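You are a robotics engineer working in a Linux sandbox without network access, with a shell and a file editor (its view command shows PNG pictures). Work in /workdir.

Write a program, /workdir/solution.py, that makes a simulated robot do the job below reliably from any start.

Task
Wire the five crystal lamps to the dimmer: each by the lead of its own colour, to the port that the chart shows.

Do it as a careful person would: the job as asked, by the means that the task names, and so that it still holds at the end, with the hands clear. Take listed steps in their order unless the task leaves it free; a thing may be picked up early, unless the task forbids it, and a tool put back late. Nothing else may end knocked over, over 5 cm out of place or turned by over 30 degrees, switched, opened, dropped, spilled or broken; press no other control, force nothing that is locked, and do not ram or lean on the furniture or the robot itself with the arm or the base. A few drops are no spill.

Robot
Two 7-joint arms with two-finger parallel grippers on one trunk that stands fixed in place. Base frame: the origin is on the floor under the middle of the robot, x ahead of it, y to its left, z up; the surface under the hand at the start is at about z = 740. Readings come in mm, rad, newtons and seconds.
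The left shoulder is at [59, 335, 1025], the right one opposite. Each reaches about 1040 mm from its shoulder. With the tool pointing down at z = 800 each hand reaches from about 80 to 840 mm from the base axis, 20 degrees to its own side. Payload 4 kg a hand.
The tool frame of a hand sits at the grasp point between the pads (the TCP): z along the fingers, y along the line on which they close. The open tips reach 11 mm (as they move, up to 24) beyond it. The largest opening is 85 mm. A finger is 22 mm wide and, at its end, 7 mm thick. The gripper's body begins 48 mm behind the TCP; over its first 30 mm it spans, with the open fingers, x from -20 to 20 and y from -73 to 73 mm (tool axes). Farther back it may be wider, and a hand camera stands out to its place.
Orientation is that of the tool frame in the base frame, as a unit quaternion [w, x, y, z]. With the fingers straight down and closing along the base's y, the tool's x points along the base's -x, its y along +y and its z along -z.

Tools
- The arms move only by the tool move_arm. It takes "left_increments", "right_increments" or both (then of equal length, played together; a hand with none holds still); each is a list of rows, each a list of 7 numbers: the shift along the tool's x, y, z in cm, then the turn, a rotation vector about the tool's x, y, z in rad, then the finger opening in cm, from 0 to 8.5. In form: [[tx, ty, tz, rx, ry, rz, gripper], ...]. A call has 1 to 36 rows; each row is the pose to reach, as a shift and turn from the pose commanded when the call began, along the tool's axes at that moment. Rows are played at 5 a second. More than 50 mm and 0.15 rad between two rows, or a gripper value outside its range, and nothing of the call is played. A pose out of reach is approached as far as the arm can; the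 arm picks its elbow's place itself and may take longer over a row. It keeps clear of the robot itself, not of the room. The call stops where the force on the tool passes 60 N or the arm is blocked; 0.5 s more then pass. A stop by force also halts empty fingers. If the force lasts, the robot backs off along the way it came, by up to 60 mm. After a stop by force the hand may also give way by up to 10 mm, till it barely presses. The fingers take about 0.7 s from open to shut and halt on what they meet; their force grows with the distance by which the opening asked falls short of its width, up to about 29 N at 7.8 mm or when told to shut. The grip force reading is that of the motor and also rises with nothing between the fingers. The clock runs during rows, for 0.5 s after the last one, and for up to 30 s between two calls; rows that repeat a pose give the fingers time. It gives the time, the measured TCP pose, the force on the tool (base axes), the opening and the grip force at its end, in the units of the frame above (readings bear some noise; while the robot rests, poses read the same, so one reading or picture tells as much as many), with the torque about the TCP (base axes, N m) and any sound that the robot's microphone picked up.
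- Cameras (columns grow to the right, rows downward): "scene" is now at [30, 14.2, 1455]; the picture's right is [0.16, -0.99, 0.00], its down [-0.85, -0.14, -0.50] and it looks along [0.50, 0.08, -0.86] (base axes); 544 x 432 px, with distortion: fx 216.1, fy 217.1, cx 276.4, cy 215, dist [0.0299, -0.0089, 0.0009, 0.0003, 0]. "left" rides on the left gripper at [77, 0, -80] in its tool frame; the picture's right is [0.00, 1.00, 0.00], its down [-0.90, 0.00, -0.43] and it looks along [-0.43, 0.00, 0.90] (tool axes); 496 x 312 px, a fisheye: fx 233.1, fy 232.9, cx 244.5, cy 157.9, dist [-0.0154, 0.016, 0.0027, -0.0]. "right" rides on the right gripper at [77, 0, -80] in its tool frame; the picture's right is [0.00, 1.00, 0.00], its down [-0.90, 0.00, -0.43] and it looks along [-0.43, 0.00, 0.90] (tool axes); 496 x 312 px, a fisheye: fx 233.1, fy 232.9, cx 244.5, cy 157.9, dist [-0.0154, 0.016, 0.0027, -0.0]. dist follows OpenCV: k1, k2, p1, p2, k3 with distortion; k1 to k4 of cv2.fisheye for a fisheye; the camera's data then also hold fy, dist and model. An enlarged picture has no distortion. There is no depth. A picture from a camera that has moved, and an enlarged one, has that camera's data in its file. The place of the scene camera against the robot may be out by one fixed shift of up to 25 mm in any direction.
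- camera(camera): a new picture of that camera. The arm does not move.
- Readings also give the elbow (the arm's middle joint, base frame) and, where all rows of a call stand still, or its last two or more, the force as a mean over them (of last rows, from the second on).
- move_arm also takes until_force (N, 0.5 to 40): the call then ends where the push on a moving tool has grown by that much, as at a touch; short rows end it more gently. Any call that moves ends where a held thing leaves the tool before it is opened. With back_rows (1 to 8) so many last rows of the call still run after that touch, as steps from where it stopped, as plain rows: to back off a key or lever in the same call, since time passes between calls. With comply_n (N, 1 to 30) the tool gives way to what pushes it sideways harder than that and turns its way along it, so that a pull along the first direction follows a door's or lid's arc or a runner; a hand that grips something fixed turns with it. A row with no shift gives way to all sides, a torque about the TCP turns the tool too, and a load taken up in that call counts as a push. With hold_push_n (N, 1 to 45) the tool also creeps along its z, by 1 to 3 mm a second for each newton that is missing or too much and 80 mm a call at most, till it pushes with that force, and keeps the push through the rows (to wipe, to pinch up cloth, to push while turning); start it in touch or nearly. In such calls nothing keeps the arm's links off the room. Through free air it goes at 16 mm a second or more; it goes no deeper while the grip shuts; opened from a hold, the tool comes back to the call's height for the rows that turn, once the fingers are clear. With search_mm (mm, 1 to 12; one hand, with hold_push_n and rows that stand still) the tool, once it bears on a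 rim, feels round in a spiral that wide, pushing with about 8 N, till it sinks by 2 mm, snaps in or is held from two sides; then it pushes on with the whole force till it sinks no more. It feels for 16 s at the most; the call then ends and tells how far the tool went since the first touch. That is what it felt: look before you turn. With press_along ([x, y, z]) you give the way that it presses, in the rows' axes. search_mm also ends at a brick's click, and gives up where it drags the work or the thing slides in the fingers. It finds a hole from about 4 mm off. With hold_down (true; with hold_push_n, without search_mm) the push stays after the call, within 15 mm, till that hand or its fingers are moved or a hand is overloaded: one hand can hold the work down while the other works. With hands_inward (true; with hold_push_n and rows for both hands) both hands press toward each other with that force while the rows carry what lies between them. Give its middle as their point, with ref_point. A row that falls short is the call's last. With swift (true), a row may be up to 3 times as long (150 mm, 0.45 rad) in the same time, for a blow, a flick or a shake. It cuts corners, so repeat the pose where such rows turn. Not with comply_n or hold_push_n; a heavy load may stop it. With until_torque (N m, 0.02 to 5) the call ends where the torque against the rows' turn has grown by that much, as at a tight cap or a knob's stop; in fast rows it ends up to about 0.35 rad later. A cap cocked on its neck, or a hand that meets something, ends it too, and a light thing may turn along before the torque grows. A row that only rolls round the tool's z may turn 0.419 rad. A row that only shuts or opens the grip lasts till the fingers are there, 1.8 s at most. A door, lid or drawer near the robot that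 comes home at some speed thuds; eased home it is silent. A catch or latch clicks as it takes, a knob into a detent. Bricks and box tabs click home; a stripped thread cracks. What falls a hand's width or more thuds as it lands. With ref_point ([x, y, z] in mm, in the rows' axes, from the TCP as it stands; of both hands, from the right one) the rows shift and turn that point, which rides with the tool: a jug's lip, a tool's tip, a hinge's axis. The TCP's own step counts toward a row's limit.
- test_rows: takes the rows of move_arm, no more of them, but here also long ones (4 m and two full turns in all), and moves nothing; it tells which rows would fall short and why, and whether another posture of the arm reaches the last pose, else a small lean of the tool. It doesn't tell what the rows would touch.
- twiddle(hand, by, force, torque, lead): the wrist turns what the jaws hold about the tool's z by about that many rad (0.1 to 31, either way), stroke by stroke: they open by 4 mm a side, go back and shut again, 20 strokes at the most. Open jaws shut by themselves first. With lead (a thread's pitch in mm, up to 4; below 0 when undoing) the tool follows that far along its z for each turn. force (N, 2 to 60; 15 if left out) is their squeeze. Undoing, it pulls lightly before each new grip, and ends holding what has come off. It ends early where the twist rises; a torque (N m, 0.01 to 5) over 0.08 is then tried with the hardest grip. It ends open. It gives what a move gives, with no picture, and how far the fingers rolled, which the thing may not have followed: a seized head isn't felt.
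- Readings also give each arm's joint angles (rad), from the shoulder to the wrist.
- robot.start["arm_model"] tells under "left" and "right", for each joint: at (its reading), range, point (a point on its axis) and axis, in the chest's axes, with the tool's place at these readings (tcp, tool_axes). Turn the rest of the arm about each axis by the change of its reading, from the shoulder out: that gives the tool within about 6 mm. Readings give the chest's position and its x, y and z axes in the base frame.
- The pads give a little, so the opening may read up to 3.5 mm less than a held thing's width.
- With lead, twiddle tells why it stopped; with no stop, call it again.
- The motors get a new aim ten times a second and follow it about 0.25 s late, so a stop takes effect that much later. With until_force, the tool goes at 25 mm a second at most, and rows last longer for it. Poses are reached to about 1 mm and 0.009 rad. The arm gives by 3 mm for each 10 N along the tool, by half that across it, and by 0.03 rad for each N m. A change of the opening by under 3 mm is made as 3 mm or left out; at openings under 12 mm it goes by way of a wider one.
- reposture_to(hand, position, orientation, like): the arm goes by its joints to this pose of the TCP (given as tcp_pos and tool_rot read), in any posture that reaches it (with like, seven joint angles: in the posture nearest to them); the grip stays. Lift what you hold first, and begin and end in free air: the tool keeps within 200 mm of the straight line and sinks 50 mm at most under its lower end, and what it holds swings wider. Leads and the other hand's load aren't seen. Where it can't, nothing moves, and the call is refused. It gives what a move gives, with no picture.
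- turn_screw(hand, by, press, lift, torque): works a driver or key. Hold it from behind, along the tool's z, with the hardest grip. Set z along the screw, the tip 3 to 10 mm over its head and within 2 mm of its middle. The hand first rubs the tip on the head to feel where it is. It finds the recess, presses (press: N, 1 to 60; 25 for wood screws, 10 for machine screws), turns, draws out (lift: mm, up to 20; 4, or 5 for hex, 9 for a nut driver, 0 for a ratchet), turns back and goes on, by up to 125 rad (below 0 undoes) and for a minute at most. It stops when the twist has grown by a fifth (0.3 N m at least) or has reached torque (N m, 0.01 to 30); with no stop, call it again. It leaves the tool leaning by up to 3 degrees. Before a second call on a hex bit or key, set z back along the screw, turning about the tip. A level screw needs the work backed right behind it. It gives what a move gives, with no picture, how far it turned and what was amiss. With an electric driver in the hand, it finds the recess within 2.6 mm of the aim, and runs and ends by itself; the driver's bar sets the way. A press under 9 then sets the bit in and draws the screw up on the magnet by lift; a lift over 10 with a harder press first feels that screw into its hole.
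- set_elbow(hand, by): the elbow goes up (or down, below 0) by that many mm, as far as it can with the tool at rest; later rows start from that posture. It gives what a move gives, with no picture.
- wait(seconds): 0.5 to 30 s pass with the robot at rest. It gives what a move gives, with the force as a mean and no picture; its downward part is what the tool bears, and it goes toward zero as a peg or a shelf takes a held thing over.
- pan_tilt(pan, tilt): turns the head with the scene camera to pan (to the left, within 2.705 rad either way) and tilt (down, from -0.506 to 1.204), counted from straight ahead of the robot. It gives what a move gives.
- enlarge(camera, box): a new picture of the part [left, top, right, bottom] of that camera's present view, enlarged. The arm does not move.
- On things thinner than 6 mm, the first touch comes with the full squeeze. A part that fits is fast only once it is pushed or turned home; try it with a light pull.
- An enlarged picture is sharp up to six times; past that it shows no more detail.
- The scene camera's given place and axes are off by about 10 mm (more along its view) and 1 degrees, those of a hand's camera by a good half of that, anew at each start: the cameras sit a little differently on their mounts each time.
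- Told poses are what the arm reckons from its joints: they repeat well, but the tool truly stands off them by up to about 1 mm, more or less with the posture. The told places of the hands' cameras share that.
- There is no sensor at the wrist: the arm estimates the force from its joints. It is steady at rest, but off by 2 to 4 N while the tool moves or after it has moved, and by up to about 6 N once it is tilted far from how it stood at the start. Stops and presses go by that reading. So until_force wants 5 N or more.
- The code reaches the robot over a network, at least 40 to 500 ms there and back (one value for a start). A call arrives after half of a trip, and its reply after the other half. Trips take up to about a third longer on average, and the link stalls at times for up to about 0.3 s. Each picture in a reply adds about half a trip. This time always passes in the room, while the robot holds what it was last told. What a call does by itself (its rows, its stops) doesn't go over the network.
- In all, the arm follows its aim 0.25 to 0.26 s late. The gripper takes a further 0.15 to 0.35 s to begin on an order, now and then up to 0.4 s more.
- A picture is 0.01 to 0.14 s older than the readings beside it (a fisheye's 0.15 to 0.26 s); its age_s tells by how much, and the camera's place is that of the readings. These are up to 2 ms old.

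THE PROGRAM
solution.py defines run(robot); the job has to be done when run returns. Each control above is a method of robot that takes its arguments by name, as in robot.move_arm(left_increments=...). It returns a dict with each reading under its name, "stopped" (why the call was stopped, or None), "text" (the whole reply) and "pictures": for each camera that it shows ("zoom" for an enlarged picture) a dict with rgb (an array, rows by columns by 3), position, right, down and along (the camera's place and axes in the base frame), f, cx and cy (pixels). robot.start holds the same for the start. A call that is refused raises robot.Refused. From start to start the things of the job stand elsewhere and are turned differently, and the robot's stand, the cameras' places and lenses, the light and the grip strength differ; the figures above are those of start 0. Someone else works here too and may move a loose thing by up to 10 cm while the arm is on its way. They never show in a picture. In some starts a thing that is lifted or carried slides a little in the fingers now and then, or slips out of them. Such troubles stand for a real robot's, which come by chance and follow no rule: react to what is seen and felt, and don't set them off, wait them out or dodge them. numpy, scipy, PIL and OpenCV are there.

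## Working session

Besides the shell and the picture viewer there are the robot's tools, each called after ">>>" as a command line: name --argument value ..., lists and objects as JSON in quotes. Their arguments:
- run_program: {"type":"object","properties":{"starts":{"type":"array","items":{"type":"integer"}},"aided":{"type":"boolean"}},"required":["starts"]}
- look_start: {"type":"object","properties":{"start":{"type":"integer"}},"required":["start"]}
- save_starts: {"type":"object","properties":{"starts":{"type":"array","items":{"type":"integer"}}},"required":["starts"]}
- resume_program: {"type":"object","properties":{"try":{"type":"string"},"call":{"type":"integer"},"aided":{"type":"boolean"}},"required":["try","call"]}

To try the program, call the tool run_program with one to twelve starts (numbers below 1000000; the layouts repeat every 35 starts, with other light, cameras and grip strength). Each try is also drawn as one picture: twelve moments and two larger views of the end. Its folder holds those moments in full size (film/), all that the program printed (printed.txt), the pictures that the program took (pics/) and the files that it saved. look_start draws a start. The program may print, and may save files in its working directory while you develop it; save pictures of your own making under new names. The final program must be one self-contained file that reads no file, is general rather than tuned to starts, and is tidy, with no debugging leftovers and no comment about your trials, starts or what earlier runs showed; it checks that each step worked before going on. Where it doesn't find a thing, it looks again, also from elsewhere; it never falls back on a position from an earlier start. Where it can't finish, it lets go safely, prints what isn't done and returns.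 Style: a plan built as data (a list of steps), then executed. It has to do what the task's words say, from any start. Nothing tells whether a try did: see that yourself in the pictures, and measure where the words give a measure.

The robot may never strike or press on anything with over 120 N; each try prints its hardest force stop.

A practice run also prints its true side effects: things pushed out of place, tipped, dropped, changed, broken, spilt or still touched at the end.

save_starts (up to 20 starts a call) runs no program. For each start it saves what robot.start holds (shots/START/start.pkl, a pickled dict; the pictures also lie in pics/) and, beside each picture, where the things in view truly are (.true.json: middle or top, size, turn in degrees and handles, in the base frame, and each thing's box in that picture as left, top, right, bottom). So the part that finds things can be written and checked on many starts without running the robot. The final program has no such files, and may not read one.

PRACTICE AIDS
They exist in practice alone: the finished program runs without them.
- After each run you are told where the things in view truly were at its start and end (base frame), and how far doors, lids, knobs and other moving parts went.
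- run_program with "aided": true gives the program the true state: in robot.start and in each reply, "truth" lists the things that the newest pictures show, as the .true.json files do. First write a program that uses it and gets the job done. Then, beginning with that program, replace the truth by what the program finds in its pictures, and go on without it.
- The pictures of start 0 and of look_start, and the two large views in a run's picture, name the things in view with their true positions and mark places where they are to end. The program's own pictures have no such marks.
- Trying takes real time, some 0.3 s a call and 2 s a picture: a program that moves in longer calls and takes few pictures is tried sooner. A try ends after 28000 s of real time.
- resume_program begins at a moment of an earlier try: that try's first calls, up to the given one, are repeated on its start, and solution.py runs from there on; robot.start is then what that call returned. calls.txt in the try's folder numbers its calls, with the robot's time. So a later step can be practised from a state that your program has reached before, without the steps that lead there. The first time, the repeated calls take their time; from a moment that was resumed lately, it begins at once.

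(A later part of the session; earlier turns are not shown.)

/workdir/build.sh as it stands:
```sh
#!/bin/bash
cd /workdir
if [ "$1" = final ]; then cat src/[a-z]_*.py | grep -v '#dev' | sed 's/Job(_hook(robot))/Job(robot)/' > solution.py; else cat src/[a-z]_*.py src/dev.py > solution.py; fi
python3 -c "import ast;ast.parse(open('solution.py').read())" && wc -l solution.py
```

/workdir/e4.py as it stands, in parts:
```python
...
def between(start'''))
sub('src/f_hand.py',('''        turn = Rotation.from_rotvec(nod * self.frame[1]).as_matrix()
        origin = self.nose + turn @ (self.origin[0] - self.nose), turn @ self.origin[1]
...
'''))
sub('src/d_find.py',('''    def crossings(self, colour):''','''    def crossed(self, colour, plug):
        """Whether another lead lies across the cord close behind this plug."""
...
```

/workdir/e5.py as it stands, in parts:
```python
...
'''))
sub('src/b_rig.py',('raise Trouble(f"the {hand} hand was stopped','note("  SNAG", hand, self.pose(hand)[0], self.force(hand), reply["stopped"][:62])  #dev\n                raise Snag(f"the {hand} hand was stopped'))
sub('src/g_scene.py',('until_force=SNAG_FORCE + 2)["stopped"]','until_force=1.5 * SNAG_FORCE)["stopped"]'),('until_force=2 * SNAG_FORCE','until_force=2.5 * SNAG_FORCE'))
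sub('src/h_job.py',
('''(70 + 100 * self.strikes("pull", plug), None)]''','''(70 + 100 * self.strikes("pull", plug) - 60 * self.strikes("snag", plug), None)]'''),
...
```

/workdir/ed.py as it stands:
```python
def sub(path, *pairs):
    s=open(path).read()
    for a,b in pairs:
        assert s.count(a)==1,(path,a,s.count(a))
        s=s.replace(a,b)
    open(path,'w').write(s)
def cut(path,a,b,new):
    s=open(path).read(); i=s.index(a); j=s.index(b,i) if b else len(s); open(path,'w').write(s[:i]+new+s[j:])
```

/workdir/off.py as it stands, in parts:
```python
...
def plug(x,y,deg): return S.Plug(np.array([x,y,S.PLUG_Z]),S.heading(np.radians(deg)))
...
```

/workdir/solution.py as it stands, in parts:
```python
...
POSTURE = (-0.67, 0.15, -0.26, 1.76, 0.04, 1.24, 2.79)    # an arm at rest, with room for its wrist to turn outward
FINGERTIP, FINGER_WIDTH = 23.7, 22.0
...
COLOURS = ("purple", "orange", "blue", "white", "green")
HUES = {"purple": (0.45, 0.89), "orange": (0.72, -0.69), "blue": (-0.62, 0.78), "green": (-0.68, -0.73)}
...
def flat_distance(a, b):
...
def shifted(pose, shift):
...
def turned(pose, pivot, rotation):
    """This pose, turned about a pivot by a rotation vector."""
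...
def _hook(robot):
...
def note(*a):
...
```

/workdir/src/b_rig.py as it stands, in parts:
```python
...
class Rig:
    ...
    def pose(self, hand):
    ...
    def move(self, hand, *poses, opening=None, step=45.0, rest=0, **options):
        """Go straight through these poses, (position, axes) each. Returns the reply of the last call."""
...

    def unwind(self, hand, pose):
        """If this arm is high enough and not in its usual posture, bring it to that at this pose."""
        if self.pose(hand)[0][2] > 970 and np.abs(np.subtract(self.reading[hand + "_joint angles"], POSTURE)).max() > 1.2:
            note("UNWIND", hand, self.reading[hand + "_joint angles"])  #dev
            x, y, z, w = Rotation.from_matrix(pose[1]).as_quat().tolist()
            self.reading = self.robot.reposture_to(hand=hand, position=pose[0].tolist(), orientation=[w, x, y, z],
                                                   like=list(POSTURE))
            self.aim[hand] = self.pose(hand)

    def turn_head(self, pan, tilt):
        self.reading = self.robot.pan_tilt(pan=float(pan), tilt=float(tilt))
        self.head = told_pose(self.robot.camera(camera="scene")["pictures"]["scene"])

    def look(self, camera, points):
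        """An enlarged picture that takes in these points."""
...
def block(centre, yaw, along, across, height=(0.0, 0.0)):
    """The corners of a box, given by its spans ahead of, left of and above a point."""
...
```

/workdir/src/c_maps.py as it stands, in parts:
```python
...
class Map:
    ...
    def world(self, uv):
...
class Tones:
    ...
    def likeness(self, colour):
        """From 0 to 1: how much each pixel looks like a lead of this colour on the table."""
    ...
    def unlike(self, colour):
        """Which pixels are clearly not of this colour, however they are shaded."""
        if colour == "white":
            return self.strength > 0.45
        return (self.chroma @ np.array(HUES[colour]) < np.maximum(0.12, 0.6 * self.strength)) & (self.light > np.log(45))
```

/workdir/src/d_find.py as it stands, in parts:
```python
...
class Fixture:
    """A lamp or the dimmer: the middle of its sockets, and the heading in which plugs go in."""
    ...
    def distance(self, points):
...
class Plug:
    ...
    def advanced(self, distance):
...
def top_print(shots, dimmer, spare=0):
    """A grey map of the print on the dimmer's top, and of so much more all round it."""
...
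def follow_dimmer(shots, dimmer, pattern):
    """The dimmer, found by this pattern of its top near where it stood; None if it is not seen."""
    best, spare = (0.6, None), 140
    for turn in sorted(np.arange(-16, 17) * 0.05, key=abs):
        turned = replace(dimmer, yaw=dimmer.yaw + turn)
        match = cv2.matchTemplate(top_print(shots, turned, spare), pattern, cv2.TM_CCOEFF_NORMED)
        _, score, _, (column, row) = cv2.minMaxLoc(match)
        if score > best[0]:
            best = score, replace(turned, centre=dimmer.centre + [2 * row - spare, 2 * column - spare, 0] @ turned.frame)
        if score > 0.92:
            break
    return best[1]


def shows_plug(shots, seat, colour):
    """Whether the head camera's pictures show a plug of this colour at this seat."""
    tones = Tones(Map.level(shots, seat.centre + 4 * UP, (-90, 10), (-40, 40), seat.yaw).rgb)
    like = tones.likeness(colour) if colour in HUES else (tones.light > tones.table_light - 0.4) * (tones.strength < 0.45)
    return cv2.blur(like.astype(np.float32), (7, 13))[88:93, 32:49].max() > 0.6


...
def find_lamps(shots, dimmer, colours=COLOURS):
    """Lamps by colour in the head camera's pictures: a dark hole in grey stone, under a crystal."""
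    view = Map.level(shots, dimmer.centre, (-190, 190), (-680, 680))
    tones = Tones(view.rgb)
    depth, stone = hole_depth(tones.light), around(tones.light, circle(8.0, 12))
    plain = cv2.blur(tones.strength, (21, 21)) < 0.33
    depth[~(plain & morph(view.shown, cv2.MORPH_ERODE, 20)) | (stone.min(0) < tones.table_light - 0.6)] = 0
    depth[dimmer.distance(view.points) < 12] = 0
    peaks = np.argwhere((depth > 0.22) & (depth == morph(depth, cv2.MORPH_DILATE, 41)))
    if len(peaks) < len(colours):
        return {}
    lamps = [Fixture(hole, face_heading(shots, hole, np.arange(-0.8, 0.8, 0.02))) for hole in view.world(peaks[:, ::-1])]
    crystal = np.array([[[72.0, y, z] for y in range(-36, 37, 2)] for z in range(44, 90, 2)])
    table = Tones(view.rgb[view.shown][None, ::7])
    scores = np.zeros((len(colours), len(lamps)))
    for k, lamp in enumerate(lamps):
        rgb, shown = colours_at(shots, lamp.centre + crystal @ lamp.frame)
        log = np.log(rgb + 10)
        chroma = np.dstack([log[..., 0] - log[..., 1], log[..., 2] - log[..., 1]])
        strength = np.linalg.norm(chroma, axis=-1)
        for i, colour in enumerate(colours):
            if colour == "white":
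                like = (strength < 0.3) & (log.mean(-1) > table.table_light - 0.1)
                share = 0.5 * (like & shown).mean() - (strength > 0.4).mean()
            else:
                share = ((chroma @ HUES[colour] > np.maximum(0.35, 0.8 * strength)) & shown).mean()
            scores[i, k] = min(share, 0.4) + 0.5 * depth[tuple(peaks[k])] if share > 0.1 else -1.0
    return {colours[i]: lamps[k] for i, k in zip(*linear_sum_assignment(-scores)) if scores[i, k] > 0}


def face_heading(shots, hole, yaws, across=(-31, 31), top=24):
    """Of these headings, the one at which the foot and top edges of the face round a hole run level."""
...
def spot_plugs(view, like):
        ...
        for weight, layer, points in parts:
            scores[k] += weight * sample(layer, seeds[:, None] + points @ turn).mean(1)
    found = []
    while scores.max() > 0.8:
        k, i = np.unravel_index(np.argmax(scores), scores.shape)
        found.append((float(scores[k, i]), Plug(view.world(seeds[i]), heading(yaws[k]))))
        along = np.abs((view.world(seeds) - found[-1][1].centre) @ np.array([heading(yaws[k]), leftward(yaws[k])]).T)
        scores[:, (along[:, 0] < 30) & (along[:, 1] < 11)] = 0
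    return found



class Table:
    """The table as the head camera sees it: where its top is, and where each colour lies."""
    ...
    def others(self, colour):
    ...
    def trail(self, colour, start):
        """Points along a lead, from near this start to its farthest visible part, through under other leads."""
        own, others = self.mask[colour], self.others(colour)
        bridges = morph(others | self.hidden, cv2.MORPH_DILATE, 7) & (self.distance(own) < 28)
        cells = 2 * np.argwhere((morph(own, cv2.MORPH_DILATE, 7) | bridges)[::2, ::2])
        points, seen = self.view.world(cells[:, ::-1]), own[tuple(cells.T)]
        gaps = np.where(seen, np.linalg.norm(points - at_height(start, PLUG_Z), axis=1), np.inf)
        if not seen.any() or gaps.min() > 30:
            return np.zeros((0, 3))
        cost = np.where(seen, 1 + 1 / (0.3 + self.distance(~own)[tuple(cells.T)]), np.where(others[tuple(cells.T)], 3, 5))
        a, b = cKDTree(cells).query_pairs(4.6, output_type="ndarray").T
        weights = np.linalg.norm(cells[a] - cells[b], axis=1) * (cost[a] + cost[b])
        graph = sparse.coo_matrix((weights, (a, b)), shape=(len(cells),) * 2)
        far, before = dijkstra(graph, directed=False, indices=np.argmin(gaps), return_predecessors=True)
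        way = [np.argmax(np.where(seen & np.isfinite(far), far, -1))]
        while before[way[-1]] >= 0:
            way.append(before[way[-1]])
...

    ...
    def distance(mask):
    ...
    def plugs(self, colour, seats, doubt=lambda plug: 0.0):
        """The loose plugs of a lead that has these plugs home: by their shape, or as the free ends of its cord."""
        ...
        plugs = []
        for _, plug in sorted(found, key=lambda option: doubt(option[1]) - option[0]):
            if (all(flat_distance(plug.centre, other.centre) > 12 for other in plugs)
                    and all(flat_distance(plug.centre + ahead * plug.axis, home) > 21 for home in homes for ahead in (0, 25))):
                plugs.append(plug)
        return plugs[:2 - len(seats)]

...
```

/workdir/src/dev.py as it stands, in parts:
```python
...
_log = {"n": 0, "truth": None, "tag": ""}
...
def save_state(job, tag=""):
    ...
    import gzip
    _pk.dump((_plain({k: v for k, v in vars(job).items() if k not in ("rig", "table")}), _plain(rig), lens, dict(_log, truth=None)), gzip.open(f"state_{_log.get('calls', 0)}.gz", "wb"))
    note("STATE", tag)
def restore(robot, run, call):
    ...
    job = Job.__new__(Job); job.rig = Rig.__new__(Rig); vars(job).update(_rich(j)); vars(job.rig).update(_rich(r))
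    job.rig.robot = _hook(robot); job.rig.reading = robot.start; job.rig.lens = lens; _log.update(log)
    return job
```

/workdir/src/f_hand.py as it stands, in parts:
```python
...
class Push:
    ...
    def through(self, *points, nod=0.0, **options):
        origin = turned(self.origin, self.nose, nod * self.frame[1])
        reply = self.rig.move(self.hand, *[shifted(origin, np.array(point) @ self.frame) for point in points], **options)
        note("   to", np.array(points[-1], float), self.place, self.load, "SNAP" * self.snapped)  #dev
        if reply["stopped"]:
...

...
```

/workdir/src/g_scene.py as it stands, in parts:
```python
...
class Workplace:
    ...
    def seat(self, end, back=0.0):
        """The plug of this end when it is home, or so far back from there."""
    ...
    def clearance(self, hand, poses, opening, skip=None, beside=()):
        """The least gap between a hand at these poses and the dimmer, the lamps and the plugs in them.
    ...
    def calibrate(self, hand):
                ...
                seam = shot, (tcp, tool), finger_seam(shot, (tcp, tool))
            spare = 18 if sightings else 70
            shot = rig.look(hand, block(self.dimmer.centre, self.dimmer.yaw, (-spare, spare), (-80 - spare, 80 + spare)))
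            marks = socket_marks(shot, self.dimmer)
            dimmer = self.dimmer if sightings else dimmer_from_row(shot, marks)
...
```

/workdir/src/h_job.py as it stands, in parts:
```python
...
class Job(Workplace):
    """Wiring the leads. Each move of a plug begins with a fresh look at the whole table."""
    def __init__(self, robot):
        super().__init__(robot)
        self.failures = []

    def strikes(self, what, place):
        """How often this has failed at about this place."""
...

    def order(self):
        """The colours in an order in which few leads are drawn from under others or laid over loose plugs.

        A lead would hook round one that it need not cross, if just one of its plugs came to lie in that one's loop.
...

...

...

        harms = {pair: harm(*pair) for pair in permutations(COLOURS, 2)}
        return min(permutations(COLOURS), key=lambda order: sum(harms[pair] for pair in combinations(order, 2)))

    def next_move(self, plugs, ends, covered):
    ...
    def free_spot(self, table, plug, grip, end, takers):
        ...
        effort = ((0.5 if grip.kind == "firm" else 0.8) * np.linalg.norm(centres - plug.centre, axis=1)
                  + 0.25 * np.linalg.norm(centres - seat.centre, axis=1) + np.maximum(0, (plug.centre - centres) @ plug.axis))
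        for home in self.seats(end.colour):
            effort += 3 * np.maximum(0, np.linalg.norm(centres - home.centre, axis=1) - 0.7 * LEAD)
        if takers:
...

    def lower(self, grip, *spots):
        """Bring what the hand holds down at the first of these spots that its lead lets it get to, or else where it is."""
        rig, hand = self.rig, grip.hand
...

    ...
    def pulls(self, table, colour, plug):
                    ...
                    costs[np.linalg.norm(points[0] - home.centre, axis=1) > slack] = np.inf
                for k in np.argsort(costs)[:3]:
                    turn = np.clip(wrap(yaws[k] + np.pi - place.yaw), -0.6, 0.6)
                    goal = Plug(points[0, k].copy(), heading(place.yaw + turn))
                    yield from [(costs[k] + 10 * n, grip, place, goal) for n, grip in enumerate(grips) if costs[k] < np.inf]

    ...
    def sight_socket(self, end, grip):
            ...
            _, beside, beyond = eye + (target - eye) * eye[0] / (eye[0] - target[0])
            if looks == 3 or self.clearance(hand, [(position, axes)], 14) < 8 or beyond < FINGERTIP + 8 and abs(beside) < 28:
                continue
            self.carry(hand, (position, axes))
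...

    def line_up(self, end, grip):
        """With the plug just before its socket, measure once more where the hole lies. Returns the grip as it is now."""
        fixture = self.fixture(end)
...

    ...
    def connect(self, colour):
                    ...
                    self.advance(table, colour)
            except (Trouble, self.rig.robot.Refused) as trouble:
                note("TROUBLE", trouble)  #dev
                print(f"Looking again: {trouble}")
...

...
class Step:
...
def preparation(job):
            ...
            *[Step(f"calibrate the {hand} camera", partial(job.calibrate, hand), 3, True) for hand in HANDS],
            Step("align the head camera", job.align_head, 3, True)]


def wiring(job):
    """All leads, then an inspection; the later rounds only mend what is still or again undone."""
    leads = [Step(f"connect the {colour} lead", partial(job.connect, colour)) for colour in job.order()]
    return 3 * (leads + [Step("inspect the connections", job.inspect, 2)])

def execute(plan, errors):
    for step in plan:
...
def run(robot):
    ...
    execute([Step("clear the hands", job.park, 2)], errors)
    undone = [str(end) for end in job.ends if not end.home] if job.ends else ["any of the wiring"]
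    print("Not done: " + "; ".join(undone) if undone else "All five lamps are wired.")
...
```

```bash
cd /workdir && python - <<'E'
from ed import *
cut('src/b_rig.py','    def unwind(self','    def turn_head', '''    def unwind(self, hand, pose):
        """If this arm is high enough and not in its usual posture, bring it to that at this pose."""
        unusual = np.abs(np.subtract(self.reading[hand + "_joint angles"], POSTURE)).max() > 1.2
        if unusual and self.pose(hand)[0][2] > 970:
            note("UNWIND", hand, self.reading[hand + "_joint angles"])  #dev
            x, y, z, w = Rotation.from_matrix(pose[1]).as_quat().tolist()
            with suppress(self.robot.Refused):
                self.reading = self.robot.reposture_to(hand=hand, position=pose[0].tolist(),
                                                       orientation=[w, x, y, z], like=list(POSTURE))
                self.aim[hand] = self.pose(hand)

''')
sub('src/c_maps.py',('''        return (self.chroma @ np.array(HUES[colour]) < np.maximum(0.12, 0.6 * self.strength)) & (self.light > np.log(45))
''','''        return (self.chroma @ HUES[colour] < np.maximum(0.12, 0.6 * self.strength)) & (self.light > np.log(45))

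'''))
sub('src/d_find.py',
('''            best = score, replace(turned, centre=dimmer.centre + [2 * row - spare, 2 * column - spare, 0] @ turned.frame)
''','''            shift = [2 * row - spare, 2 * column - spare, 0] @ guess.frame
            best = score, replace(guess, centre=dimmer.centre + shift)
'''),
('''        turned = replace(dimmer, yaw=dimmer.yaw + turn)
        match = cv2.matchTemplate(top_print(shots, turned, spare)''','''        guess = replace(dimmer, yaw=dimmer.yaw + turn)
        match = cv2.matchTemplate(top_print(shots, guess, spare)'''),
('''    like = tones.likeness(colour) if colour in HUES else (tones.light > tones.table_light - 0.4) * (tones.strength < 0.45)
''','''    pale = (tones.light > tones.table_light - 0.4) & (tones.strength < 0.45)
    like = tones.likeness(colour) if colour in HUES else pale
'''),
('''    lamps = [Fixture(hole, face_heading(shots, hole, np.arange(-0.8, 0.8, 0.02))) for hole in view.world(peaks[:, ::-1])]
''','''    yaws = np.arange(-0.8, 0.8, 0.02)
    lamps = [Fixture(hole, face_heading(shots, hole, yaws)) for hole in view.world(peaks[:, ::-1])]
'''),
('''        cost = np.where(seen, 1 + 1 / (0.3 + self.distance(~own)[tuple(cells.T)]), np.where(others[tuple(cells.T)], 3, 5))
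''','''        cost = np.where(own, 1 + 1 / (0.3 + self.distance(~own)), np.where(others, 3, 5))[tuple(cells.T)]
'''),
('''            if (all(flat_distance(plug.centre, other.centre) > 12 for other in plugs)
                    and all(flat_distance(plug.centre + ahead * plug.axis, home) > 21 for home in homes for ahead in (0, 25))):
''','''            seated = any(flat_distance(plug.advanced(ahead).centre, home) < 21 for home in homes for ahead in (0, 25))
            if not seated and all(flat_distance(plug.centre, other.centre) > 12 for other in plugs):
'''),
('''    return found



class Table''','''    return found


class Table'''))
sub('src/f_hand.py',('''        reply = self.rig.move(self.hand, *[shifted(origin, np.array(point) @ self.frame) for point in points], **options)
''','''        reply = self.rig.move(self.hand, *[shifted(origin, point @ self.frame) for point in points], **options)
'''))
sub('src/g_scene.py',('''            spare = 18 if sightings else 70
            shot = rig.look(hand, block(self.dimmer.centre, self.dimmer.yaw, (-spare, spare), (-80 - spare, 80 + spare)))
''','''            deep, wide = (18, 98) if sightings else (70, 150)
            shot = rig.look(hand, block(self.dimmer.centre, self.dimmer.yaw, (-deep, deep), (-wide, wide)))
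'''))
sub('src/h_job.py',
('''                  + 0.25 * np.linalg.norm(centres - seat.centre, axis=1) + np.maximum(0, (plug.centre - centres) @ plug.axis))
''','''                  + 0.25 * np.linalg.norm(centres - seat.centre, axis=1)
                  + np.maximum(0, (plug.centre - centres) @ plug.axis))
'''),
('"""Bring what the hand holds down at the first of these spots that its lead lets it get to, or else where it is."""',
 '"""Bring what the hand holds down at the first of these spots that its lead allows, or else where it is."""'),
('''                for k in np.argsort(costs)[:3]:
''','''                for k in np.argsort(costs)[:min(3, np.isfinite(costs).sum())]:
'''),
('for n, grip in enumerate(grips) if costs[k] < np.inf]','for n, grip in enumerate(grips)]'),
('''            if looks == 3 or self.clearance(hand, [(position, axes)], 14) < 8 or beyond < FINGERTIP + 8 and abs(beside) < 28:
''','''            hidden = beyond < FINGERTIP + 8 and abs(beside) < 28
            if looks == 3 or hidden or self.clearance(hand, [(position, axes)], 14) < 8:
'''),
('"""With the plug just before its socket, measure once more where the hole lies. Returns the grip as it is now."""',
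 '"""With the plug just before its socket, measure once more where the hole lies. Returns the grip as it is."""'),
('''        self.failures = []

''','''        self.failures, self.order = [], COLOURS
        # A picture that shows nothing of use can make a measurement fail with one of the last three.
        self.setbacks = Trouble, robot.Refused, ValueError, IndexError, cv2.error

'''),
('''    def order(self):
        """The colours in an order in which few leads are drawn from under others or laid over loose plugs.
''','''    def choose_order(self):
        """Put the colours in an order in which few leads are drawn from under others or laid over loose plugs.
'''),
('''        return min(permutations(COLOURS), key=lambda order: sum(harms[pair] for pair in combinations(order, 2)))
''','''        self.order = min(permutations(COLOURS), key=lambda order: sum(harms[pair] for pair in combinations(order, 2)))
'''),
('except (Trouble, self.rig.robot.Refused) as trouble:\n                note("TROUBLE", trouble)  #dev',
 'except self.setbacks as trouble:\n                note("TROUBLE", trouble, "" if isinstance(trouble, Trouble) else __import__("traceback").format_exc().replace("\\n", " | "))  #dev'),
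('''            Step("align the head camera", job.align_head, 3, True)]
''','''            Step("align the head camera", job.align_head, 3, True),
            Step("choose an order for the leads", job.choose_order, 2)]
'''),
('for colour in job.order()]','for colour in job.order]'),
)
cut('src/h_job.py','def execute(plan','    undone =','''def execute(job, plan):
    """Carry out these steps. Returns False if an essential one has failed."""
    for step in plan:
        for left in reversed(range(step.tries)):
            try:
                step.action()
                break
            except job.setbacks as trouble:
                note("STEP", step.name, trouble)  #dev
                print(f"Could not {step.name}: {trouble}")
                if step.essential and not left:
                    return False
    return True


def run(robot):
    job = Job(_hook(robot))
    if execute(job, preparation(job)):
        execute(job, wiring(job))
    execute(job, [Step("clear the hands", job.park, 2)])
''')
E
./build.sh; cat src/[a-z]_*.py | grep -v '#dev' | awk 'length>120{print NR": "length": "$0}'; tail -20 src/h_job.py; python -m pyflakes solution.py 2>/dev/null | head; grep -n "order()" off.py *.py | head
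```

```text
2058 solution.py
        for left in reversed(range(step.tries)):
            try:
                step.action()
                break
            except job.setbacks as trouble:
                note("STEP", step.name, trouble)  #dev
                print(f"Could not {step.name}: {trouble}")
                if step.essential and not left:
                    return False
    return True


def run(robot):
    job = Job(_hook(robot))
    if execute(job, preparation(job)):
        execute(job, wiring(job))
    execute(job, [Step("clear the hands", job.park, 2)])
    undone = [str(end) for end in job.ends if not end.home] if job.ends else ["any of the wiring"]
    print("Not done: " + "; ".join(undone) if undone else "All five lamps are wired.")
    note("END", undone); print(_log["t"], _log["calls"])  #dev
```

```bash
cd /workdir && python - <<'E'
from ed import *
sub('src/dev.py',('if k not in ("rig", "table")','if k not in ("rig", "table", "setbacks")'),
 ('job.rig.lens = lens; _log.update(log)','job.rig.lens = lens; _log.update(log); job.setbacks = (Trouble, robot.Refused, ValueError, IndexError, cv2.error)'))
E
./build.sh; cat off.py; python -c "
import numpy as np
print((1,2,3)@np.eye(3)); print(np.ones((2,2,2),np.float32)@(0.4,0.8))"
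```

```text
2058 solution.py
import sys,glob,pickle,gzip,importlib.util,numpy as np,cv2,os
os.makedirs('/tmp/off',exist_ok=True); os.chdir('/tmp/off')
spec=importlib.util.spec_from_file_location('S','/workdir/solution.py'); S=importlib.util.module_from_spec(spec); sys.modules['S']=S; spec.loader.exec_module(S)
np.set_printoptions(precision=2,suppress=True,linewidth=170)
class Stub:
    Refused=KeyError; start=pickle.load(open('/workdir/shots/0/start.pkl','rb'))
def job(run,call): return S.restore(Stub(),run,call)
def shot(run,n):
    d=pickle.load(open(glob.glob(f'/workdir/runs/{run}/s{n:03d}_*.pkl')[0],'rb')); s=S.Shot.__new__(S.Shot); s.rgb=cv2.imdecode(d['png'],1)[...,::-1].copy(); s.f=d['f']; s.centre=d['centre']; s.told=d['told']; s.correct(d['fix']); s.d=d; s.truth=d['truth']; return s
def table(j,run,n): return S.Table([shot(run,n+k) for k in (1,2,3)],j.dimmer,j.fixtures)
def plug(x,y,deg): return S.Plug(np.array([x,y,S.PLUG_Z]),S.heading(np.radians(deg)))
F=S._fmt
[1. 2. 3.]
[[1.2 1.2]
 [1.2 1.2]]
```

>>> run_program --starts '[71,76,78,79,80,81,82,83,85,86,87,88]' --aided true

```text
start 71: the program ran to its end; ended at 1187 s after 550 calls; force stops 0; side effects: none; picture: runs/048_start71/film.png
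truly, at the start (base frame, mm): orange lead middle [454.0, 234.0, 743.0]; orange plug middle [596.0, 264.0, 747.0], turned -102.0 degrees; orange plug middle [573.0, 150.0, 747.0], turned -102.0 degrees; white lead middle [515.0, -127.0, 743.0]; white plug middle [659.0, -142.0, 747.0], turned -120.0 degrees; white plug middle [602.0, -242.0, 747.0], turned -120.0 degrees; purple lead middle [457.0, -87.0, 743.0]; purple plug middle [542.0, 34.0, 747.0], turned -62.0 degrees; purple plug middle [602.0, -72.0, 747.0], turned -61.0 degrees; blue lead middle [535.0, 440.0, 743.0]; blue plug middle [681.0, 444.0, 747.0], turned -112.0 degrees; blue plug middle [637.0, 336.0, 747.0], turned -112.0 degrees; green lead middle [485.0, 36.0, 743.0]; green plug middle [626.0, 92.0, 747.0], turned -89.0 degrees; green plug middle [609.0, -27.0, 747.0], turned -89.0 degrees; selenite lamp middle [755.0, 190.0, 840.0], turned -94.0 degrees
truly, at the end (base frame, mm): orange lead middle [653.0, 227.0, 751.0]; orange plug middle [814.0, 356.0, 770.0], turned -84.0 degrees; orange plug middle [711.0, 64.0, 769.0], turned -96.0 degrees; white lead middle [619.0, 39.0, 765.0]; white plug middle [674.0, 194.0, 770.0], turned -91.0 degrees; white plug middle [704.0, -8.0, 770.0], turned 86.0 degrees; purple lead middle [650.0, -4.0, 759.0]; purple plug middle [734.0, -140.0, 770.0], turned -98.0 degrees; purple plug middle [712.0, 99.0, 769.0], turned -92.0 degrees; blue lead middle [581.0, -105.0, 753.0]; blue plug middle [707.0, 28.0, 770.0], turned -95.0 degrees; blue plug middle [684.0, -257.0, 770.0], turned -89.0 degrees; green lead middle [616.0, -151.0, 753.0]; green plug middle [700.0, -43.0, 769.0], turned -96.0 degrees; green plug middle [688.0, -356.0, 770.0], turned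 -112.0 degrees; thumb nut middle [481.0, -585.0, 756.0], turned -90.0 degrees
Looking again: the purple plug can't be got at
Looking again: the purple plug is not where it was seen
Looking again: the purple plug does not sit cleanly in the fingers
All five lamps are wired.
1181.7 550

start 76: the program ran to its end; ended at 1014 s after 455 calls; force stops 0; side effects: none; picture: runs/048_start76/film.png
truly, at the start (base frame, mm): orange lead middle [391.0, 216.0, 744.0]; orange plug middle [529.0, 182.0, 747.0], turned -131.0 degrees; orange plug middle [459.0, 82.0, 747.0], turned -128.0 degrees; white lead middle [318.0, -305.0, 742.0]; white plug middle [426.0, -207.0, 747.0], turned -72.0 degrees; white plug middle [462.0, -317.0, 747.0], turned -72.0 degrees; purple lead middle [423.0, -176.0, 743.0]; purple plug middle [564.0, -141.0, 747.0], turned -99.0 degrees; purple plug middle [545.0, -255.0, 747.0], turned -99.0 degrees; blue lead middle [418.0, 278.0, 743.0]; blue plug middle [544.0, 350.0, 747.0], turned -84.0 degrees; blue plug middle [558.0, 234.0, 747.0], turned -84.0 degrees; green lead middle [420.0, 50.0, 743.0]; green plug middle [557.0, 98.0, 747.0], turned -94.0 degrees; green plug middle [549.0, -17.0, 747.0], turned -94.0 degrees; selenite lamp middle [700.0, 156.0, 840.0], turned -82.0 degrees
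truly, at the end (base frame, mm): orange lead middle [491.0, 151.0, 751.0]; orange plug middle [604.0, 312.0, 770.0], turned -73.0 degrees; orange plug middle [607.0, 13.0, 769.0], turned -90.0 degrees; white lead middle [488.0, 31.0, 752.0]; white plug middle [619.0, 144.0, 769.0], turned -81.0 degrees; white plug middle [610.0, -60.0, 769.0], turned -88.0 degrees; purple lead middle [479.0, -75.0, 752.0]; purple plug middle [608.0, 48.0, 770.0], turned -88.0 degrees; purple plug middle [593.0, -200.0, 770.0], turned -86.0 degrees; blue lead middle [524.0, -179.0, 757.0]; blue plug middle [609.0, -23.0, 771.0], turned -89.0 degrees; blue plug middle [666.0, -311.0, 770.0], turned -87.0 degrees; green lead middle [489.0, -246.0, 753.0]; green plug middle [611.0, -96.0, 770.0], turned -88.0 degrees; green plug middle [587.0, -416.0, 770.0], turned -103.0 degrees; end ball middle [414.0, 550.0, 758.0], turned -90.0 degrees
All five lamps are wired.
1007.0 455

start 78: the program ran to its end; ended at 979 s after 487 calls; force stops 0; side effects: none; picture: runs/048_start78/film.png
truly, at the start (base frame, mm): orange lead middle [336.0, 153.0, 742.0]; orange plug middle [476.0, 181.0, 747.0], turned -102.0 degrees; orange plug middle [456.0, 71.0, 747.0], turned -106.0 degrees; white lead middle [336.0, -333.0, 743.0]; white plug middle [425.0, -219.0, 747.0], turned -61.0 degrees; white plug middle [481.0, -321.0, 747.0], turned -61.0 degrees; purple lead middle [432.0, -129.0, 743.0]; purple plug middle [550.0, -43.0, 747.0], turned -77.0 degrees; purple plug middle [575.0, -156.0, 747.0], turned -77.0 degrees; blue lead middle [373.0, 322.0, 743.0]; blue plug middle [512.0, 364.0, 747.0], turned -97.0 degrees; blue plug middle [498.0, 249.0, 747.0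], turned -97.0 degrees; green lead middle [421.0, 124.0, 743.0]; green plug middle [563.0, 163.0, 747.0], turned -95.0 degrees; green plug middle [542.0, 50.0, 747.0], turned -96.0 degrees; selenite lamp middle [691.0, 188.0, 840.0], turned -68.0 degrees
truly, at the end (base frame, mm): orange lead middle [488.0, 177.0, 752.0]; orange plug middle [597.0, 347.0, 770.0], turned -79.0 degrees; orange plug middle [593.0, 16.0, 770.0], turned -90.0 degrees; white lead middle [479.0, 52.0, 753.0]; white plug middle [616.0, 160.0, 770.0], turned -68.0 degrees; white plug middle [594.0, -56.0, 770.0], turned -89.0 degrees; purple lead middle [525.0, -88.0, 758.0]; purple plug middle [593.0, 52.0, 769.0], turned -90.0 degrees; purple plug middle [610.0, -202.0, 770.0], turned -91.0 degrees; blue lead middle [479.0, -168.0, 752.0]; blue plug middle [593.0, -20.0, 770.0], turned -90.0 degrees; blue plug middle [594.0, -311.0, 770.0], turned -90.0 degrees; green lead middle [498.0, -240.0, 754.0]; green plug middle [594.0, -92.0, 770.0], turned -91.0 degrees; green plug middle [608.0, -417.0, 770.0], turned -89.0 degrees; end ball middle [414.0, 550.0, 758.0], turned -90.0 degrees
Looking again: the green cord does not lie free there
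Looking again: the right hand was stopped: stopped in row 2 (right hand): the force on the tool changed by as much as was asked; the commanded pose now lies on the row's line, as far along as the tool got
All five lamps are wired.
976.0 486

start 79: the program ran to its end; ended at 1095 s after 552 calls; force stops 0; side effects: none; picture: runs/048_start79/film.png
truly, at the start (base frame, mm): orange lead middle [484.0, 201.0, 743.0]; orange plug middle [602.0, 286.0, 747.0], turned -78.0 degrees; orange plug middle [627.0, 172.0, 747.0], turned -78.0 degrees; white lead middle [522.0, -373.0, 743.0]; white plug middle [598.0, -250.0, 747.0], turned -55.0 degrees; white plug middle [664.0, -345.0, 747.0], turned -55.0 degrees; purple lead middle [520.0, -131.0, 743.0]; purple plug middle [647.0, -61.0, 747.0], turned -84.0 degrees; purple plug middle [659.0, -176.0, 747.0], turned -84.0 degrees; blue lead middle [532.0, 407.0, 743.0]; blue plug middle [661.0, 474.0, 747.0], turned -86.0 degrees; blue plug middle [668.0, 358.0, 747.0], turned -86.0 degrees; green lead middle [526.0, 20.0, 743.0]; green plug middle [654.0, 90.0, 747.0], turned -85.0 degrees; green plug middle [664.0, -26.0, 747.0], turned -85.0 degrees; selenite lamp middle [782.0, 286.0, 840.0], turned -85.0 degrees
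truly, at the end (base frame, mm): orange lead middle [608.0, 266.0, 752.0]; orange plug middle [706.0, 440.0, 770.0], turned -78.0 degrees; orange plug middle [725.0, 116.0, 770.0], turned -87.0 degrees; white lead middle [594.0, 152.0, 753.0]; white plug middle [703.0, 279.0, 770.0], turned -85.0 degrees; white plug middle [731.0, 44.0, 770.0], turned -86.0 degrees; purple lead middle [608.0, 19.0, 750.0]; purple plug middle [724.0, 151.0, 769.0], turned -85.0 degrees; purple plug middle [736.0, -91.0, 769.0], turned -85.0 degrees; blue lead middle [596.0, -55.0, 753.0]; blue plug middle [729.0, 80.0, 770.0], turned -86.0 degrees; blue plug middle [695.0, -202.0, 770.0], turned -93.0 degrees; green lead middle [617.0, -150.0, 752.0]; green plug middle [734.0, 8.0, 770.0], turned -85.0 degrees; green plug middle [718.0, -313.0, 770.0], turned -96.0 degrees; thumb nut middle [482.0, -535.0, 756.0], turned -90.0 degrees
Looking again: the green plug has shifted in the fingers
All five lamps are wired.
1091.9 552

start 80: the program ran to its end; ended at 961 s after 509 calls; force stops 0; side effects: none; picture: runs/048_start80/film.png
truly, at the start (base frame, mm): orange lead middle [414.0, 161.0, 743.0]; orange plug middle [531.0, 246.0, 747.0], turned -77.0 degrees; orange plug middle [556.0, 133.0, 747.0], turned -77.0 degrees; white lead middle [461.0, -188.0, 743.0]; white plug middle [596.0, -136.0, 747.0], turned -92.0 degrees; white plug middle [592.0, -252.0, 747.0], turned -92.0 degrees; purple lead middle [438.0, -127.0, 743.0]; purple plug middle [579.0, -90.0, 747.0], turned -98.0 degrees; purple plug middle [562.0, -204.0, 747.0], turned -99.0 degrees; blue lead middle [416.0, 336.0, 743.0]; blue plug middle [542.0, 408.0, 747.0], turned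 -84.0 degrees; blue plug middle [554.0, 293.0, 747.0], turned -84.0 degrees; green lead middle [449.0, 0.0, 743.0]; green plug middle [574.0, 73.0, 747.0], turned -83.0 degrees; green plug middle [588.0, -42.0, 747.0], turned -83.0 degrees; amethyst lamp middle [729.0, -138.0, 827.0], turned -98.0 degrees
truly, at the end (base frame, mm): orange lead middle [556.0, 215.0, 754.0]; orange plug middle [672.0, 372.0, 771.0], turned -78.0 degrees; orange plug middle [669.0, 71.0, 770.0], turned -92.0 degrees; white lead middle [529.0, 101.0, 751.0]; white plug middle [640.0, 232.0, 770.0], turned -78.0 degrees; white plug middle [666.0, 0.0, 769.0], turned -91.0 degrees; purple lead middle [536.0, -6.0, 752.0]; purple plug middle [670.0, 107.0, 770.0], turned -91.0 degrees; purple plug middle [649.0, -128.0, 770.0], turned -98.0 degrees; blue lead middle [544.0, -102.0, 755.0]; blue plug middle [667.0, 35.0, 770.0], turned -91.0 degrees; blue plug middle [653.0, -252.0, 770.0], turned -93.0 degrees; green lead middle [559.0, -195.0, 753.0]; green plug middle [664.0, -37.0, 770.0], turned -90.0 degrees; green plug middle [672.0, -363.0, 770.0], turned -105.0 degrees; thumb nut middle [431.0, -585.0, 756.0], turned -90.0 degrees
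All five lamps are wired.
958.1 509

start 81: the program ran to its end; ended at 1001 s after 488 calls; force stops 0; side effects: none; picture: runs/048_start81/film.png
truly, at the start (base frame, mm): orange lead middle [353.0, 95.0, 743.0]; orange plug middle [496.0, 67.0, 747.0], turned -124.0 degrees; orange plug middle [430.0, -28.0, 747.0], turned -124.0 degrees; white lead middle [334.0, -409.0, 742.0]; white plug middle [477.0, -390.0, 747.0], turned -106.0 degrees; white plug middle [446.0, -501.0, 747.0], turned -106.0 degrees; purple lead middle [350.0, -246.0, 744.0]; purple plug middle [465.0, -161.0, 747.0], turned -79.0 degrees; purple plug middle [496.0, -274.0, 747.0], turned -78.0 degrees; blue lead middle [393.0, 252.0, 743.0]; blue plug middle [537.0, 269.0, 747.0], turned -107.0 degrees; blue plug middle [503.0, 158.0, 747.0], turned -107.0 degrees; green lead middle [365.0, -138.0, 743.0]; green plug middle [502.0, -91.0, 747.0], turned -94.0 degrees; green plug middle [493.0, -207.0, 747.0], turned -94.0 degrees; amethyst lamp middle [675.0, -291.0, 827.0], turned -92.0 degrees
truly, at the end (base frame, mm): orange lead middle [519.0, 45.0, 767.0]; orange plug middle [603.0, -93.0, 770.0], turned 89.0 degrees; orange plug middle [628.0, 208.0, 770.0], turned -65.0 degrees; white lead middle [507.0, -107.0, 754.0]; white plug middle [607.0, 56.0, 770.0], turned -74.0 degrees; white plug middle [606.0, -165.0, 769.0], turned -87.0 degrees; purple lead middle [474.0, -175.0, 749.0]; purple plug middle [601.0, -57.0, 769.0], turned -87.0 degrees; purple plug middle [594.0, -289.0, 770.0], turned -92.0 degrees; blue lead middle [518.0, -278.0, 755.0]; blue plug middle [605.0, -129.0, 770.0], turned -87.0 degrees; blue plug middle [665.0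, -405.0, 770.0], turned -94.0 degrees; green lead middle [491.0, -340.0, 752.0]; green plug middle [607.0, -201.0, 770.0], turned -88.0 degrees; green plug middle [599.0, -509.0, 770.0], turned -120.0 degrees; end ball middle [414.0, 510.0, 758.0], turned -90.0 degrees
Looking again: the fingers did not get down to the table
All five lamps are wired.
997.1 488

start 82: the program ran to its end; ended at 995 s after 450 calls; force stops 0; side effects: none; picture: runs/048_start82/film.png
truly, at the start (base frame, mm): orange lead middle [352.0, 114.0, 740.0]; orange plug middle [475.0, 185.0, 747.0], turned -85.0 degrees; orange plug middle [492.0, 71.0, 747.0], turned -83.0 degrees; white lead middle [460.0, -342.0, 743.0]; white plug middle [588.0, -273.0, 747.0], turned -85.0 degrees; white plug middle [598.0, -388.0, 747.0], turned -85.0 degrees; purple lead middle [435.0, -62.0, 743.0]; purple plug middle [576.0, -95.0, 747.0], turned -127.0 degrees; purple plug middle [507.0, -188.0, 747.0], turned -127.0 degrees; blue lead middle [423.0, 318.0, 743.0]; blue plug middle [550.0, 389.0, 747.0], turned -84.0 degrees; blue plug middle [561.0, 273.0, 747.0], turned -84.0 degrees; green lead middle [431.0, 96.0, 743.0]; green plug middle [575.0, 114.0, 747.0], turned -103.0 degrees; green plug middle [541.0, 2.0, 747.0], turned -103.0 degrees; lamp dimmer middle [704.0, 20.0, 774.0], turned -92.0 degrees
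truly, at the end (base frame, mm): orange lead middle [520.0, 190.0, 751.0]; orange plug middle [641.0, 336.0, 770.0], turned -76.0 degrees; orange plug middle [635.0, 59.0, 770.0], turned -93.0 degrees; white lead middle [531.0, 112.0, 754.0]; white plug middle [672.0, 223.0, 770.0], turned -95.0 degrees; white plug middle [631.0, -14.0, 770.0], turned -92.0 degrees; purple lead middle [518.0, -30.0, 751.0]; purple plug middle [637.0, 94.0, 770.0], turned -92.0 degrees; purple plug middle [643.0, -149.0, 769.0], turned -91.0 degrees; blue lead middle [533.0, -108.0, 754.0]; blue plug middle [634.0, 22.0, 770.0], turned -92.0 degrees; blue plug middle [672.0, -245.0, 770.0], turned -102.0 degrees; green lead middle [561.0, -203.0, 751.0]; green plug middle [630.0, -50.0, 769.0], turned -91.0 degrees; green plug middle [701.0, -370.0, 769.0], turned -122.0 degrees; thumb nut middle [432.0, -585.0, 756.0], turned -90.0 degrees
All five lamps are wired.
989.2 450

start 83: the program ran to its end; ended at 831 s after 444 calls; force stops 0; side effects: none; picture: runs/048_start83/film.png
truly, at the start (base frame, mm): orange lead middle [359.0, 120.0, 743.0]; orange plug middle [499.0, 160.0, 747.0], turned -98.0 degrees; orange plug middle [483.0, 45.0, 747.0], turned -98.0 degrees; white lead middle [384.0, -313.0, 743.0]; white plug middle [524.0, -351.0, 747.0], turned -129.0 degrees; white plug middle [452.0, -441.0, 747.0], turned -129.0 degrees; purple lead middle [393.0, -150.0, 743.0]; purple plug middle [500.0, -50.0, 747.0], turned -72.0 degrees; purple plug middle [539.0, -167.0, 747.0], turned -72.0 degrees; blue lead middle [432.0, 305.0, 743.0]; blue plug middle [566.0, 359.0, 747.0], turned -92.0 degrees; blue plug middle [563.0, 243.0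, 747.0], turned -92.0 degrees; green lead middle [398.0, -13.0, 743.0]; green plug middle [542.0, 6.0, 747.0], turned -106.0 degrees; green plug middle [509.0, -106.0, 747.0], turned -105.0 degrees; amethyst lamp middle [667.0, -261.0, 827.0], turned -95.0 degrees
truly, at the end (base frame, mm): orange lead middle [512.0, 107.0, 752.0]; orange plug middle [659.0, 249.0, 769.0], turned -78.0 degrees; orange plug middle [594.0, -41.0, 770.0], turned -98.0 degrees; white lead middle [490.0, 17.0, 753.0]; white plug middle [639.0, 128.0, 770.0], turned -90.0 degrees; white plug middle [585.0, -113.0, 770.0], turned -98.0 degrees; purple lead middle [472.0, -122.0, 750.0]; purple plug middle [599.0, -6.0, 770.0], turned -97.0 degrees; purple plug middle [586.0, -255.0, 769.0], turned -95.0 degrees; blue lead middle [497.0, -227.0, 755.0]; blue plug middle [590.0, -77.0, 770.0], turned -98.0 degrees; blue plug middle [631.0, -366.0, 770.0], turned -94.0 degrees; green lead middle [483.0, -307.0, 752.0]; green plug middle [580.0, -149.0, 770.0], turned -97.0 degrees; green plug middle [596.0, -480.0, 770.0], turned -103.0 degrees; end ball middle [414.0, 500.0, 758.0], turned -90.0 degrees
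All five lamps are wired.
827.9 444

start 85: the program ran to its end; ended at 1142 s after 564 calls; force stops 0; side effects: none; picture: runs/048_start85/film.png
truly, at the start (base frame, mm): orange lead middle [362.0, 96.0, 743.0]; orange plug middle [471.0, 192.0, 747.0], turned -72.0 degrees; orange plug middle [507.0, 82.0, 747.0], turned -72.0 degrees; white lead middle [356.0, -302.0, 743.0]; white plug middle [455.0, -196.0, 747.0], turned -67.0 degrees; white plug middle [501.0, -303.0, 747.0], turned -67.0 degrees; purple lead middle [364.0, -242.0, 743.0]; purple plug middle [471.0, -144.0, 747.0], turned -71.0 degrees; purple plug middle [509.0, -254.0, 747.0], turned -71.0 degrees; blue lead middle [447.0, 412.0, 743.0]; blue plug middle [592.0, 415.0, 747.0], turned -113.0 degrees; blue plug middle [547.0, 308.0, 747.0], turned -113.0 degrees; green lead middle [411.0, -55.0, 742.0]; green plug middle [544.0, -24.0, 747.0], turned -93.0 degrees; green plug middle [538.0, -140.0, 747.0], turned -93.0 degrees; selenite lamp middle [673.0, 187.0, 840.0], turned -85.0 degrees
truly, at the end (base frame, mm): orange lead middle [466.0, 142.0, 751.0]; orange plug middle [583.0, 298.0, 770.0], turned -76.0 degrees; orange plug middle [581.0, 22.0, 770.0], turned -86.0 degrees; white lead middle [465.0, 57.0, 752.0]; white plug middle [591.0, 181.0, 770.0], turned -85.0 degrees; white plug middle [587.0, -50.0, 770.0], turned -85.0 degrees; purple lead middle [482.0, -92.0, 750.0]; purple plug middle [578.0, 57.0, 769.0], turned -84.0 degrees; purple plug middle [622.0, -197.0, 769.0], turned -80.0 degrees; blue lead middle [474.0, -163.0, 755.0]; blue plug middle [584.0, -14.0, 771.0], turned -84.0 degrees; blue plug middle [593.0, -310.0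, 770.0], turned -91.0 degrees; green lead middle [505.0, -240.0, 753.0]; green plug middle [589.0, -87.0, 770.0], turned -84.0 degrees; green plug middle [635.0, -408.0, 770.0], turned -110.0 degrees; end ball middle [414.0, 550.0, 758.0], turned -90.0 degrees
Looking again: the left hand was stopped: stopped in row 2 (left hand): the force on the tool changed by as much as was asked; the commanded pose now lies on the row's line, as far along as the tool got
Looking again: the green cord does not lie free there
Looking again: the fingers did not get down to the table
All five lamps are wired.
1138.5 564

start 86: the program ran to its end; ended at 1038 s after 541 calls; force stops 0; side effects: none; picture: runs/048_start86/film.png
truly, at the start (base frame, mm): orange lead middle [450.0, 83.0, 743.0]; orange plug middle [574.0, 159.0, 747.0], turned -82.0 degrees; orange plug middle [590.0, 45.0, 747.0], turned -82.0 degrees; white lead middle [438.0, -374.0, 743.0]; white plug middle [578.0, -350.0, 747.0], turned -105.0 degrees; white plug middle [556.0, -461.0, 747.0], turned -104.0 degrees; purple lead middle [503.0, -256.0, 744.0]; purple plug middle [623.0, -171.0, 747.0], turned -77.0 degrees; purple plug middle [643.0, -287.0, 747.0], turned -78.0 degrees; blue lead middle [583.0, 269.0, 743.0]; blue plug middle [685.0, 373.0, 747.0], turned -68.0 degrees; blue plug middle [729.0, 265.0, 747.0], turned -68.0 degrees; green lead middle [469.0, -69.0, 743.0]; green plug middle [602.0, -9.0, 747.0], turned -89.0 degrees; green plug middle [603.0, -125.0, 747.0], turned -89.0 degrees; selenite lamp middle [784.0, 124.0, 840.0], turned -88.0 degrees
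truly, at the end (base frame, mm): orange lead middle [625.0, 101.0, 751.0]; orange plug middle [780.0, 240.0, 770.0], turned -74.0 degrees; orange plug middle [693.0, -38.0, 769.0], turned -78.0 degrees; white lead middle [600.0, -41.0, 754.0]; white plug middle [703.0, 120.0, 770.0], turned -86.0 degrees; white plug middle [711.0, -109.0, 770.0], turned -75.0 degrees; purple lead middle [613.0, -104.0, 763.0]; purple plug middle [685.0, -4.0, 770.0], turned -74.0 degrees; purple plug middle [724.0, -244.0, 770.0], turned -82.0 degrees; blue lead middle [587.0, -225.0, 754.0]; blue plug middle [703.0, -73.0, 770.0], turned -75.0 degrees; blue plug middle [707.0, -355.0, 770.0], turned -91.0 degrees; green lead middle [633.0, -301.0, 751.0]; green plug middle [720.0, -143.0, 769.0], turned -75.0 degrees; green plug middle [769.0, -454.0, 770.0], turned -116.0 degrees; end ball middle [514.0, 500.0, 758.0], turned -90.0 degrees
All five lamps are wired.
1036.3 541

start 87: the program ran to its end; ended at 1083 s after 579 calls; force stops 0; side effects: none; picture: runs/048_start87/film.png
truly, at the start (base frame, mm): orange lead middle [399.0, 181.0, 743.0]; orange plug middle [542.0, 156.0, 747.0], turned -124.0 degrees; orange plug middle [478.0, 58.0, 747.0], turned -120.0 degrees; white lead middle [332.0, -232.0, 743.0]; white plug middle [458.0, -157.0, 747.0], turned -74.0 degrees; white plug middle [469.0, -263.0, 747.0], turned -83.0 degrees; purple lead middle [439.0, 23.0, 744.0]; purple plug middle [578.0, 34.0, 747.0], turned -105.0 degrees; purple plug middle [548.0, -79.0, 747.0], turned -105.0 degrees; blue lead middle [327.0, 195.0, 743.0]; blue plug middle [439.0, 288.0, 747.0], turned -74.0 degrees; blue plug middle [471.0, 179.0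, 747.0], turned -76.0 degrees; green lead middle [424.0, -140.0, 743.0]; green plug middle [515.0, -26.0, 747.0], turned -62.0 degrees; green plug middle [569.0, -129.0, 747.0], turned -63.0 degrees; selenite lamp middle [679.0, 216.0, 840.0], turned -108.0 degrees
truly, at the end (base frame, mm): orange lead middle [513.0, 211.0, 751.0]; orange plug middle [650.0, 343.0, 770.0], turned -87.0 degrees; orange plug middle [607.0, 65.0, 770.0], turned -90.0 degrees; white lead middle [486.0, 127.0, 753.0]; white plug middle [602.0, 241.0, 770.0], turned -107.0 degrees; white plug middle [608.0, -7.0, 770.0], turned -90.0 degrees; purple lead middle [480.0, -13.0, 751.0]; purple plug middle [607.0, 100.0, 769.0], turned -89.0 degrees; purple plug middle [601.0, -137.0, 770.0], turned -90.0 degrees; blue lead middle [501.0, -86.0, 754.0]; blue plug middle [607.0, 28.0, 770.0], turned -89.0 degrees; blue plug middle [606.0, -257.0, 770.0], turned -92.0 degrees; green lead middle [512.0, -201.0, 754.0]; green plug middle [608.0, -43.0, 770.0], turned -90.0 degrees; green plug middle [636.0, -363.0, 770.0], turned -104.0 degrees; thumb nut middle [381.0, -585.0, 756.0], turned -90.0 degrees
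Looking again: the green plug does not sit cleanly in the fingers
Looking again: the green cord does not lie free there
Looking again: the green plug does not sit cleanly in the fingers
Looking again: the green plug does not sit cleanly in the fingers
Looking again: the green plug does not sit cleanly in the fingers
Looking again: the green plug does not sit cleanly in the fingers
All five lamps are wired.
1080.4 579

start 88: the program ran to its end; ended at 1507 s after 674 calls; force stops 0; side effects: none; picture: runs/048_start88/film.png
truly, at the start (base frame, mm): orange lead middle [357.0, -19.0, 743.0]; orange plug middle [447.0, 92.0, 747.0], turned -60.0 degrees; orange plug middle [504.0, -6.0, 747.0], turned -64.0 degrees; white lead middle [422.0, -414.0, 743.0]; white plug middle [532.0, -320.0, 747.0], turned -73.0 degrees; white plug middle [566.0, -431.0, 747.0], turned -73.0 degrees; purple lead middle [389.0, -273.0, 743.0]; purple plug middle [470.0, -153.0, 747.0], turned -57.0 degrees; purple plug middle [532.0, -250.0, 747.0], turned -57.0 degrees; blue lead middle [351.0, 336.0, 743.0]; blue plug middle [494.0, 358.0, 747.0], turned -105.0 degrees; blue plug middle [465.0, 246.0, 747.0], turned -105.0 degrees; green lead middle [378.0, -35.0, 743.0]; green plug middle [505.0, 46.0, 747.0], turned -80.0 degrees; green plug middle [512.0, -71.0, 747.0], turned -77.0 degrees; amethyst lamp middle [653.0, -201.0, 827.0], turned -85.0 degrees
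truly, at the end (base frame, mm): orange lead middle [492.0, 153.0, 752.0]; orange plug middle [607.0, 328.0, 770.0], turned -71.0 degrees; orange plug middle [589.0, 2.0, 769.0], turned -86.0 degrees; white lead middle [488.0, 36.0, 756.0]; white plug middle [621.0, 172.0, 770.0], turned -81.0 degrees; white plug middle [596.0, -71.0, 770.0], turned -85.0 degrees; purple lead middle [466.0, -37.0, 751.0]; purple plug middle [585.0, 37.0, 769.0], turned -86.0 degrees; purple plug middle [570.0, -192.0, 769.0], turned -94.0 degrees; blue lead middle [506.0, -187.0, 754.0]; blue plug middle [592.0, -35.0, 770.0], turned -85.0 degrees; blue plug middle [653.0, -308.0, 770.0], turned -91.0 degrees; green lead middle [516.0, -258.0, 752.0]; green plug middle [598.0, -106.0, 769.0], turned -85.0 degrees; green plug middle [643.0, -417.0, 769.0], turned -100.0 degrees; end ball middle [414.0, 550.0, 758.0], turned -90.0 degrees
Looking again: the fingers did not get down to the table
Looking again: the fingers did not get down to the table
Looking again: the right hand was stopped: stopped in row 10 (right hand): the force on the tool changed by as much as was asked; the commanded pose now lies on the row's line, as far along as the tool got
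Looking again: the fingers did not get down to the table
Looking again: the fingers did not get down to the table
Looking again: the orange lead was not gripped cleanly
Looking again: the orange lead was not gripped cleanly
Looking again: the orange lead was not gripped cleanly
Looking again: the orange lead was not gripped cleanly
Looking again: the left hand was stopped: stopped in row 10 (left hand): the held thing left the tool; the commanded pose is now the measured one
All five lamps are wired.
1502.4 674
```

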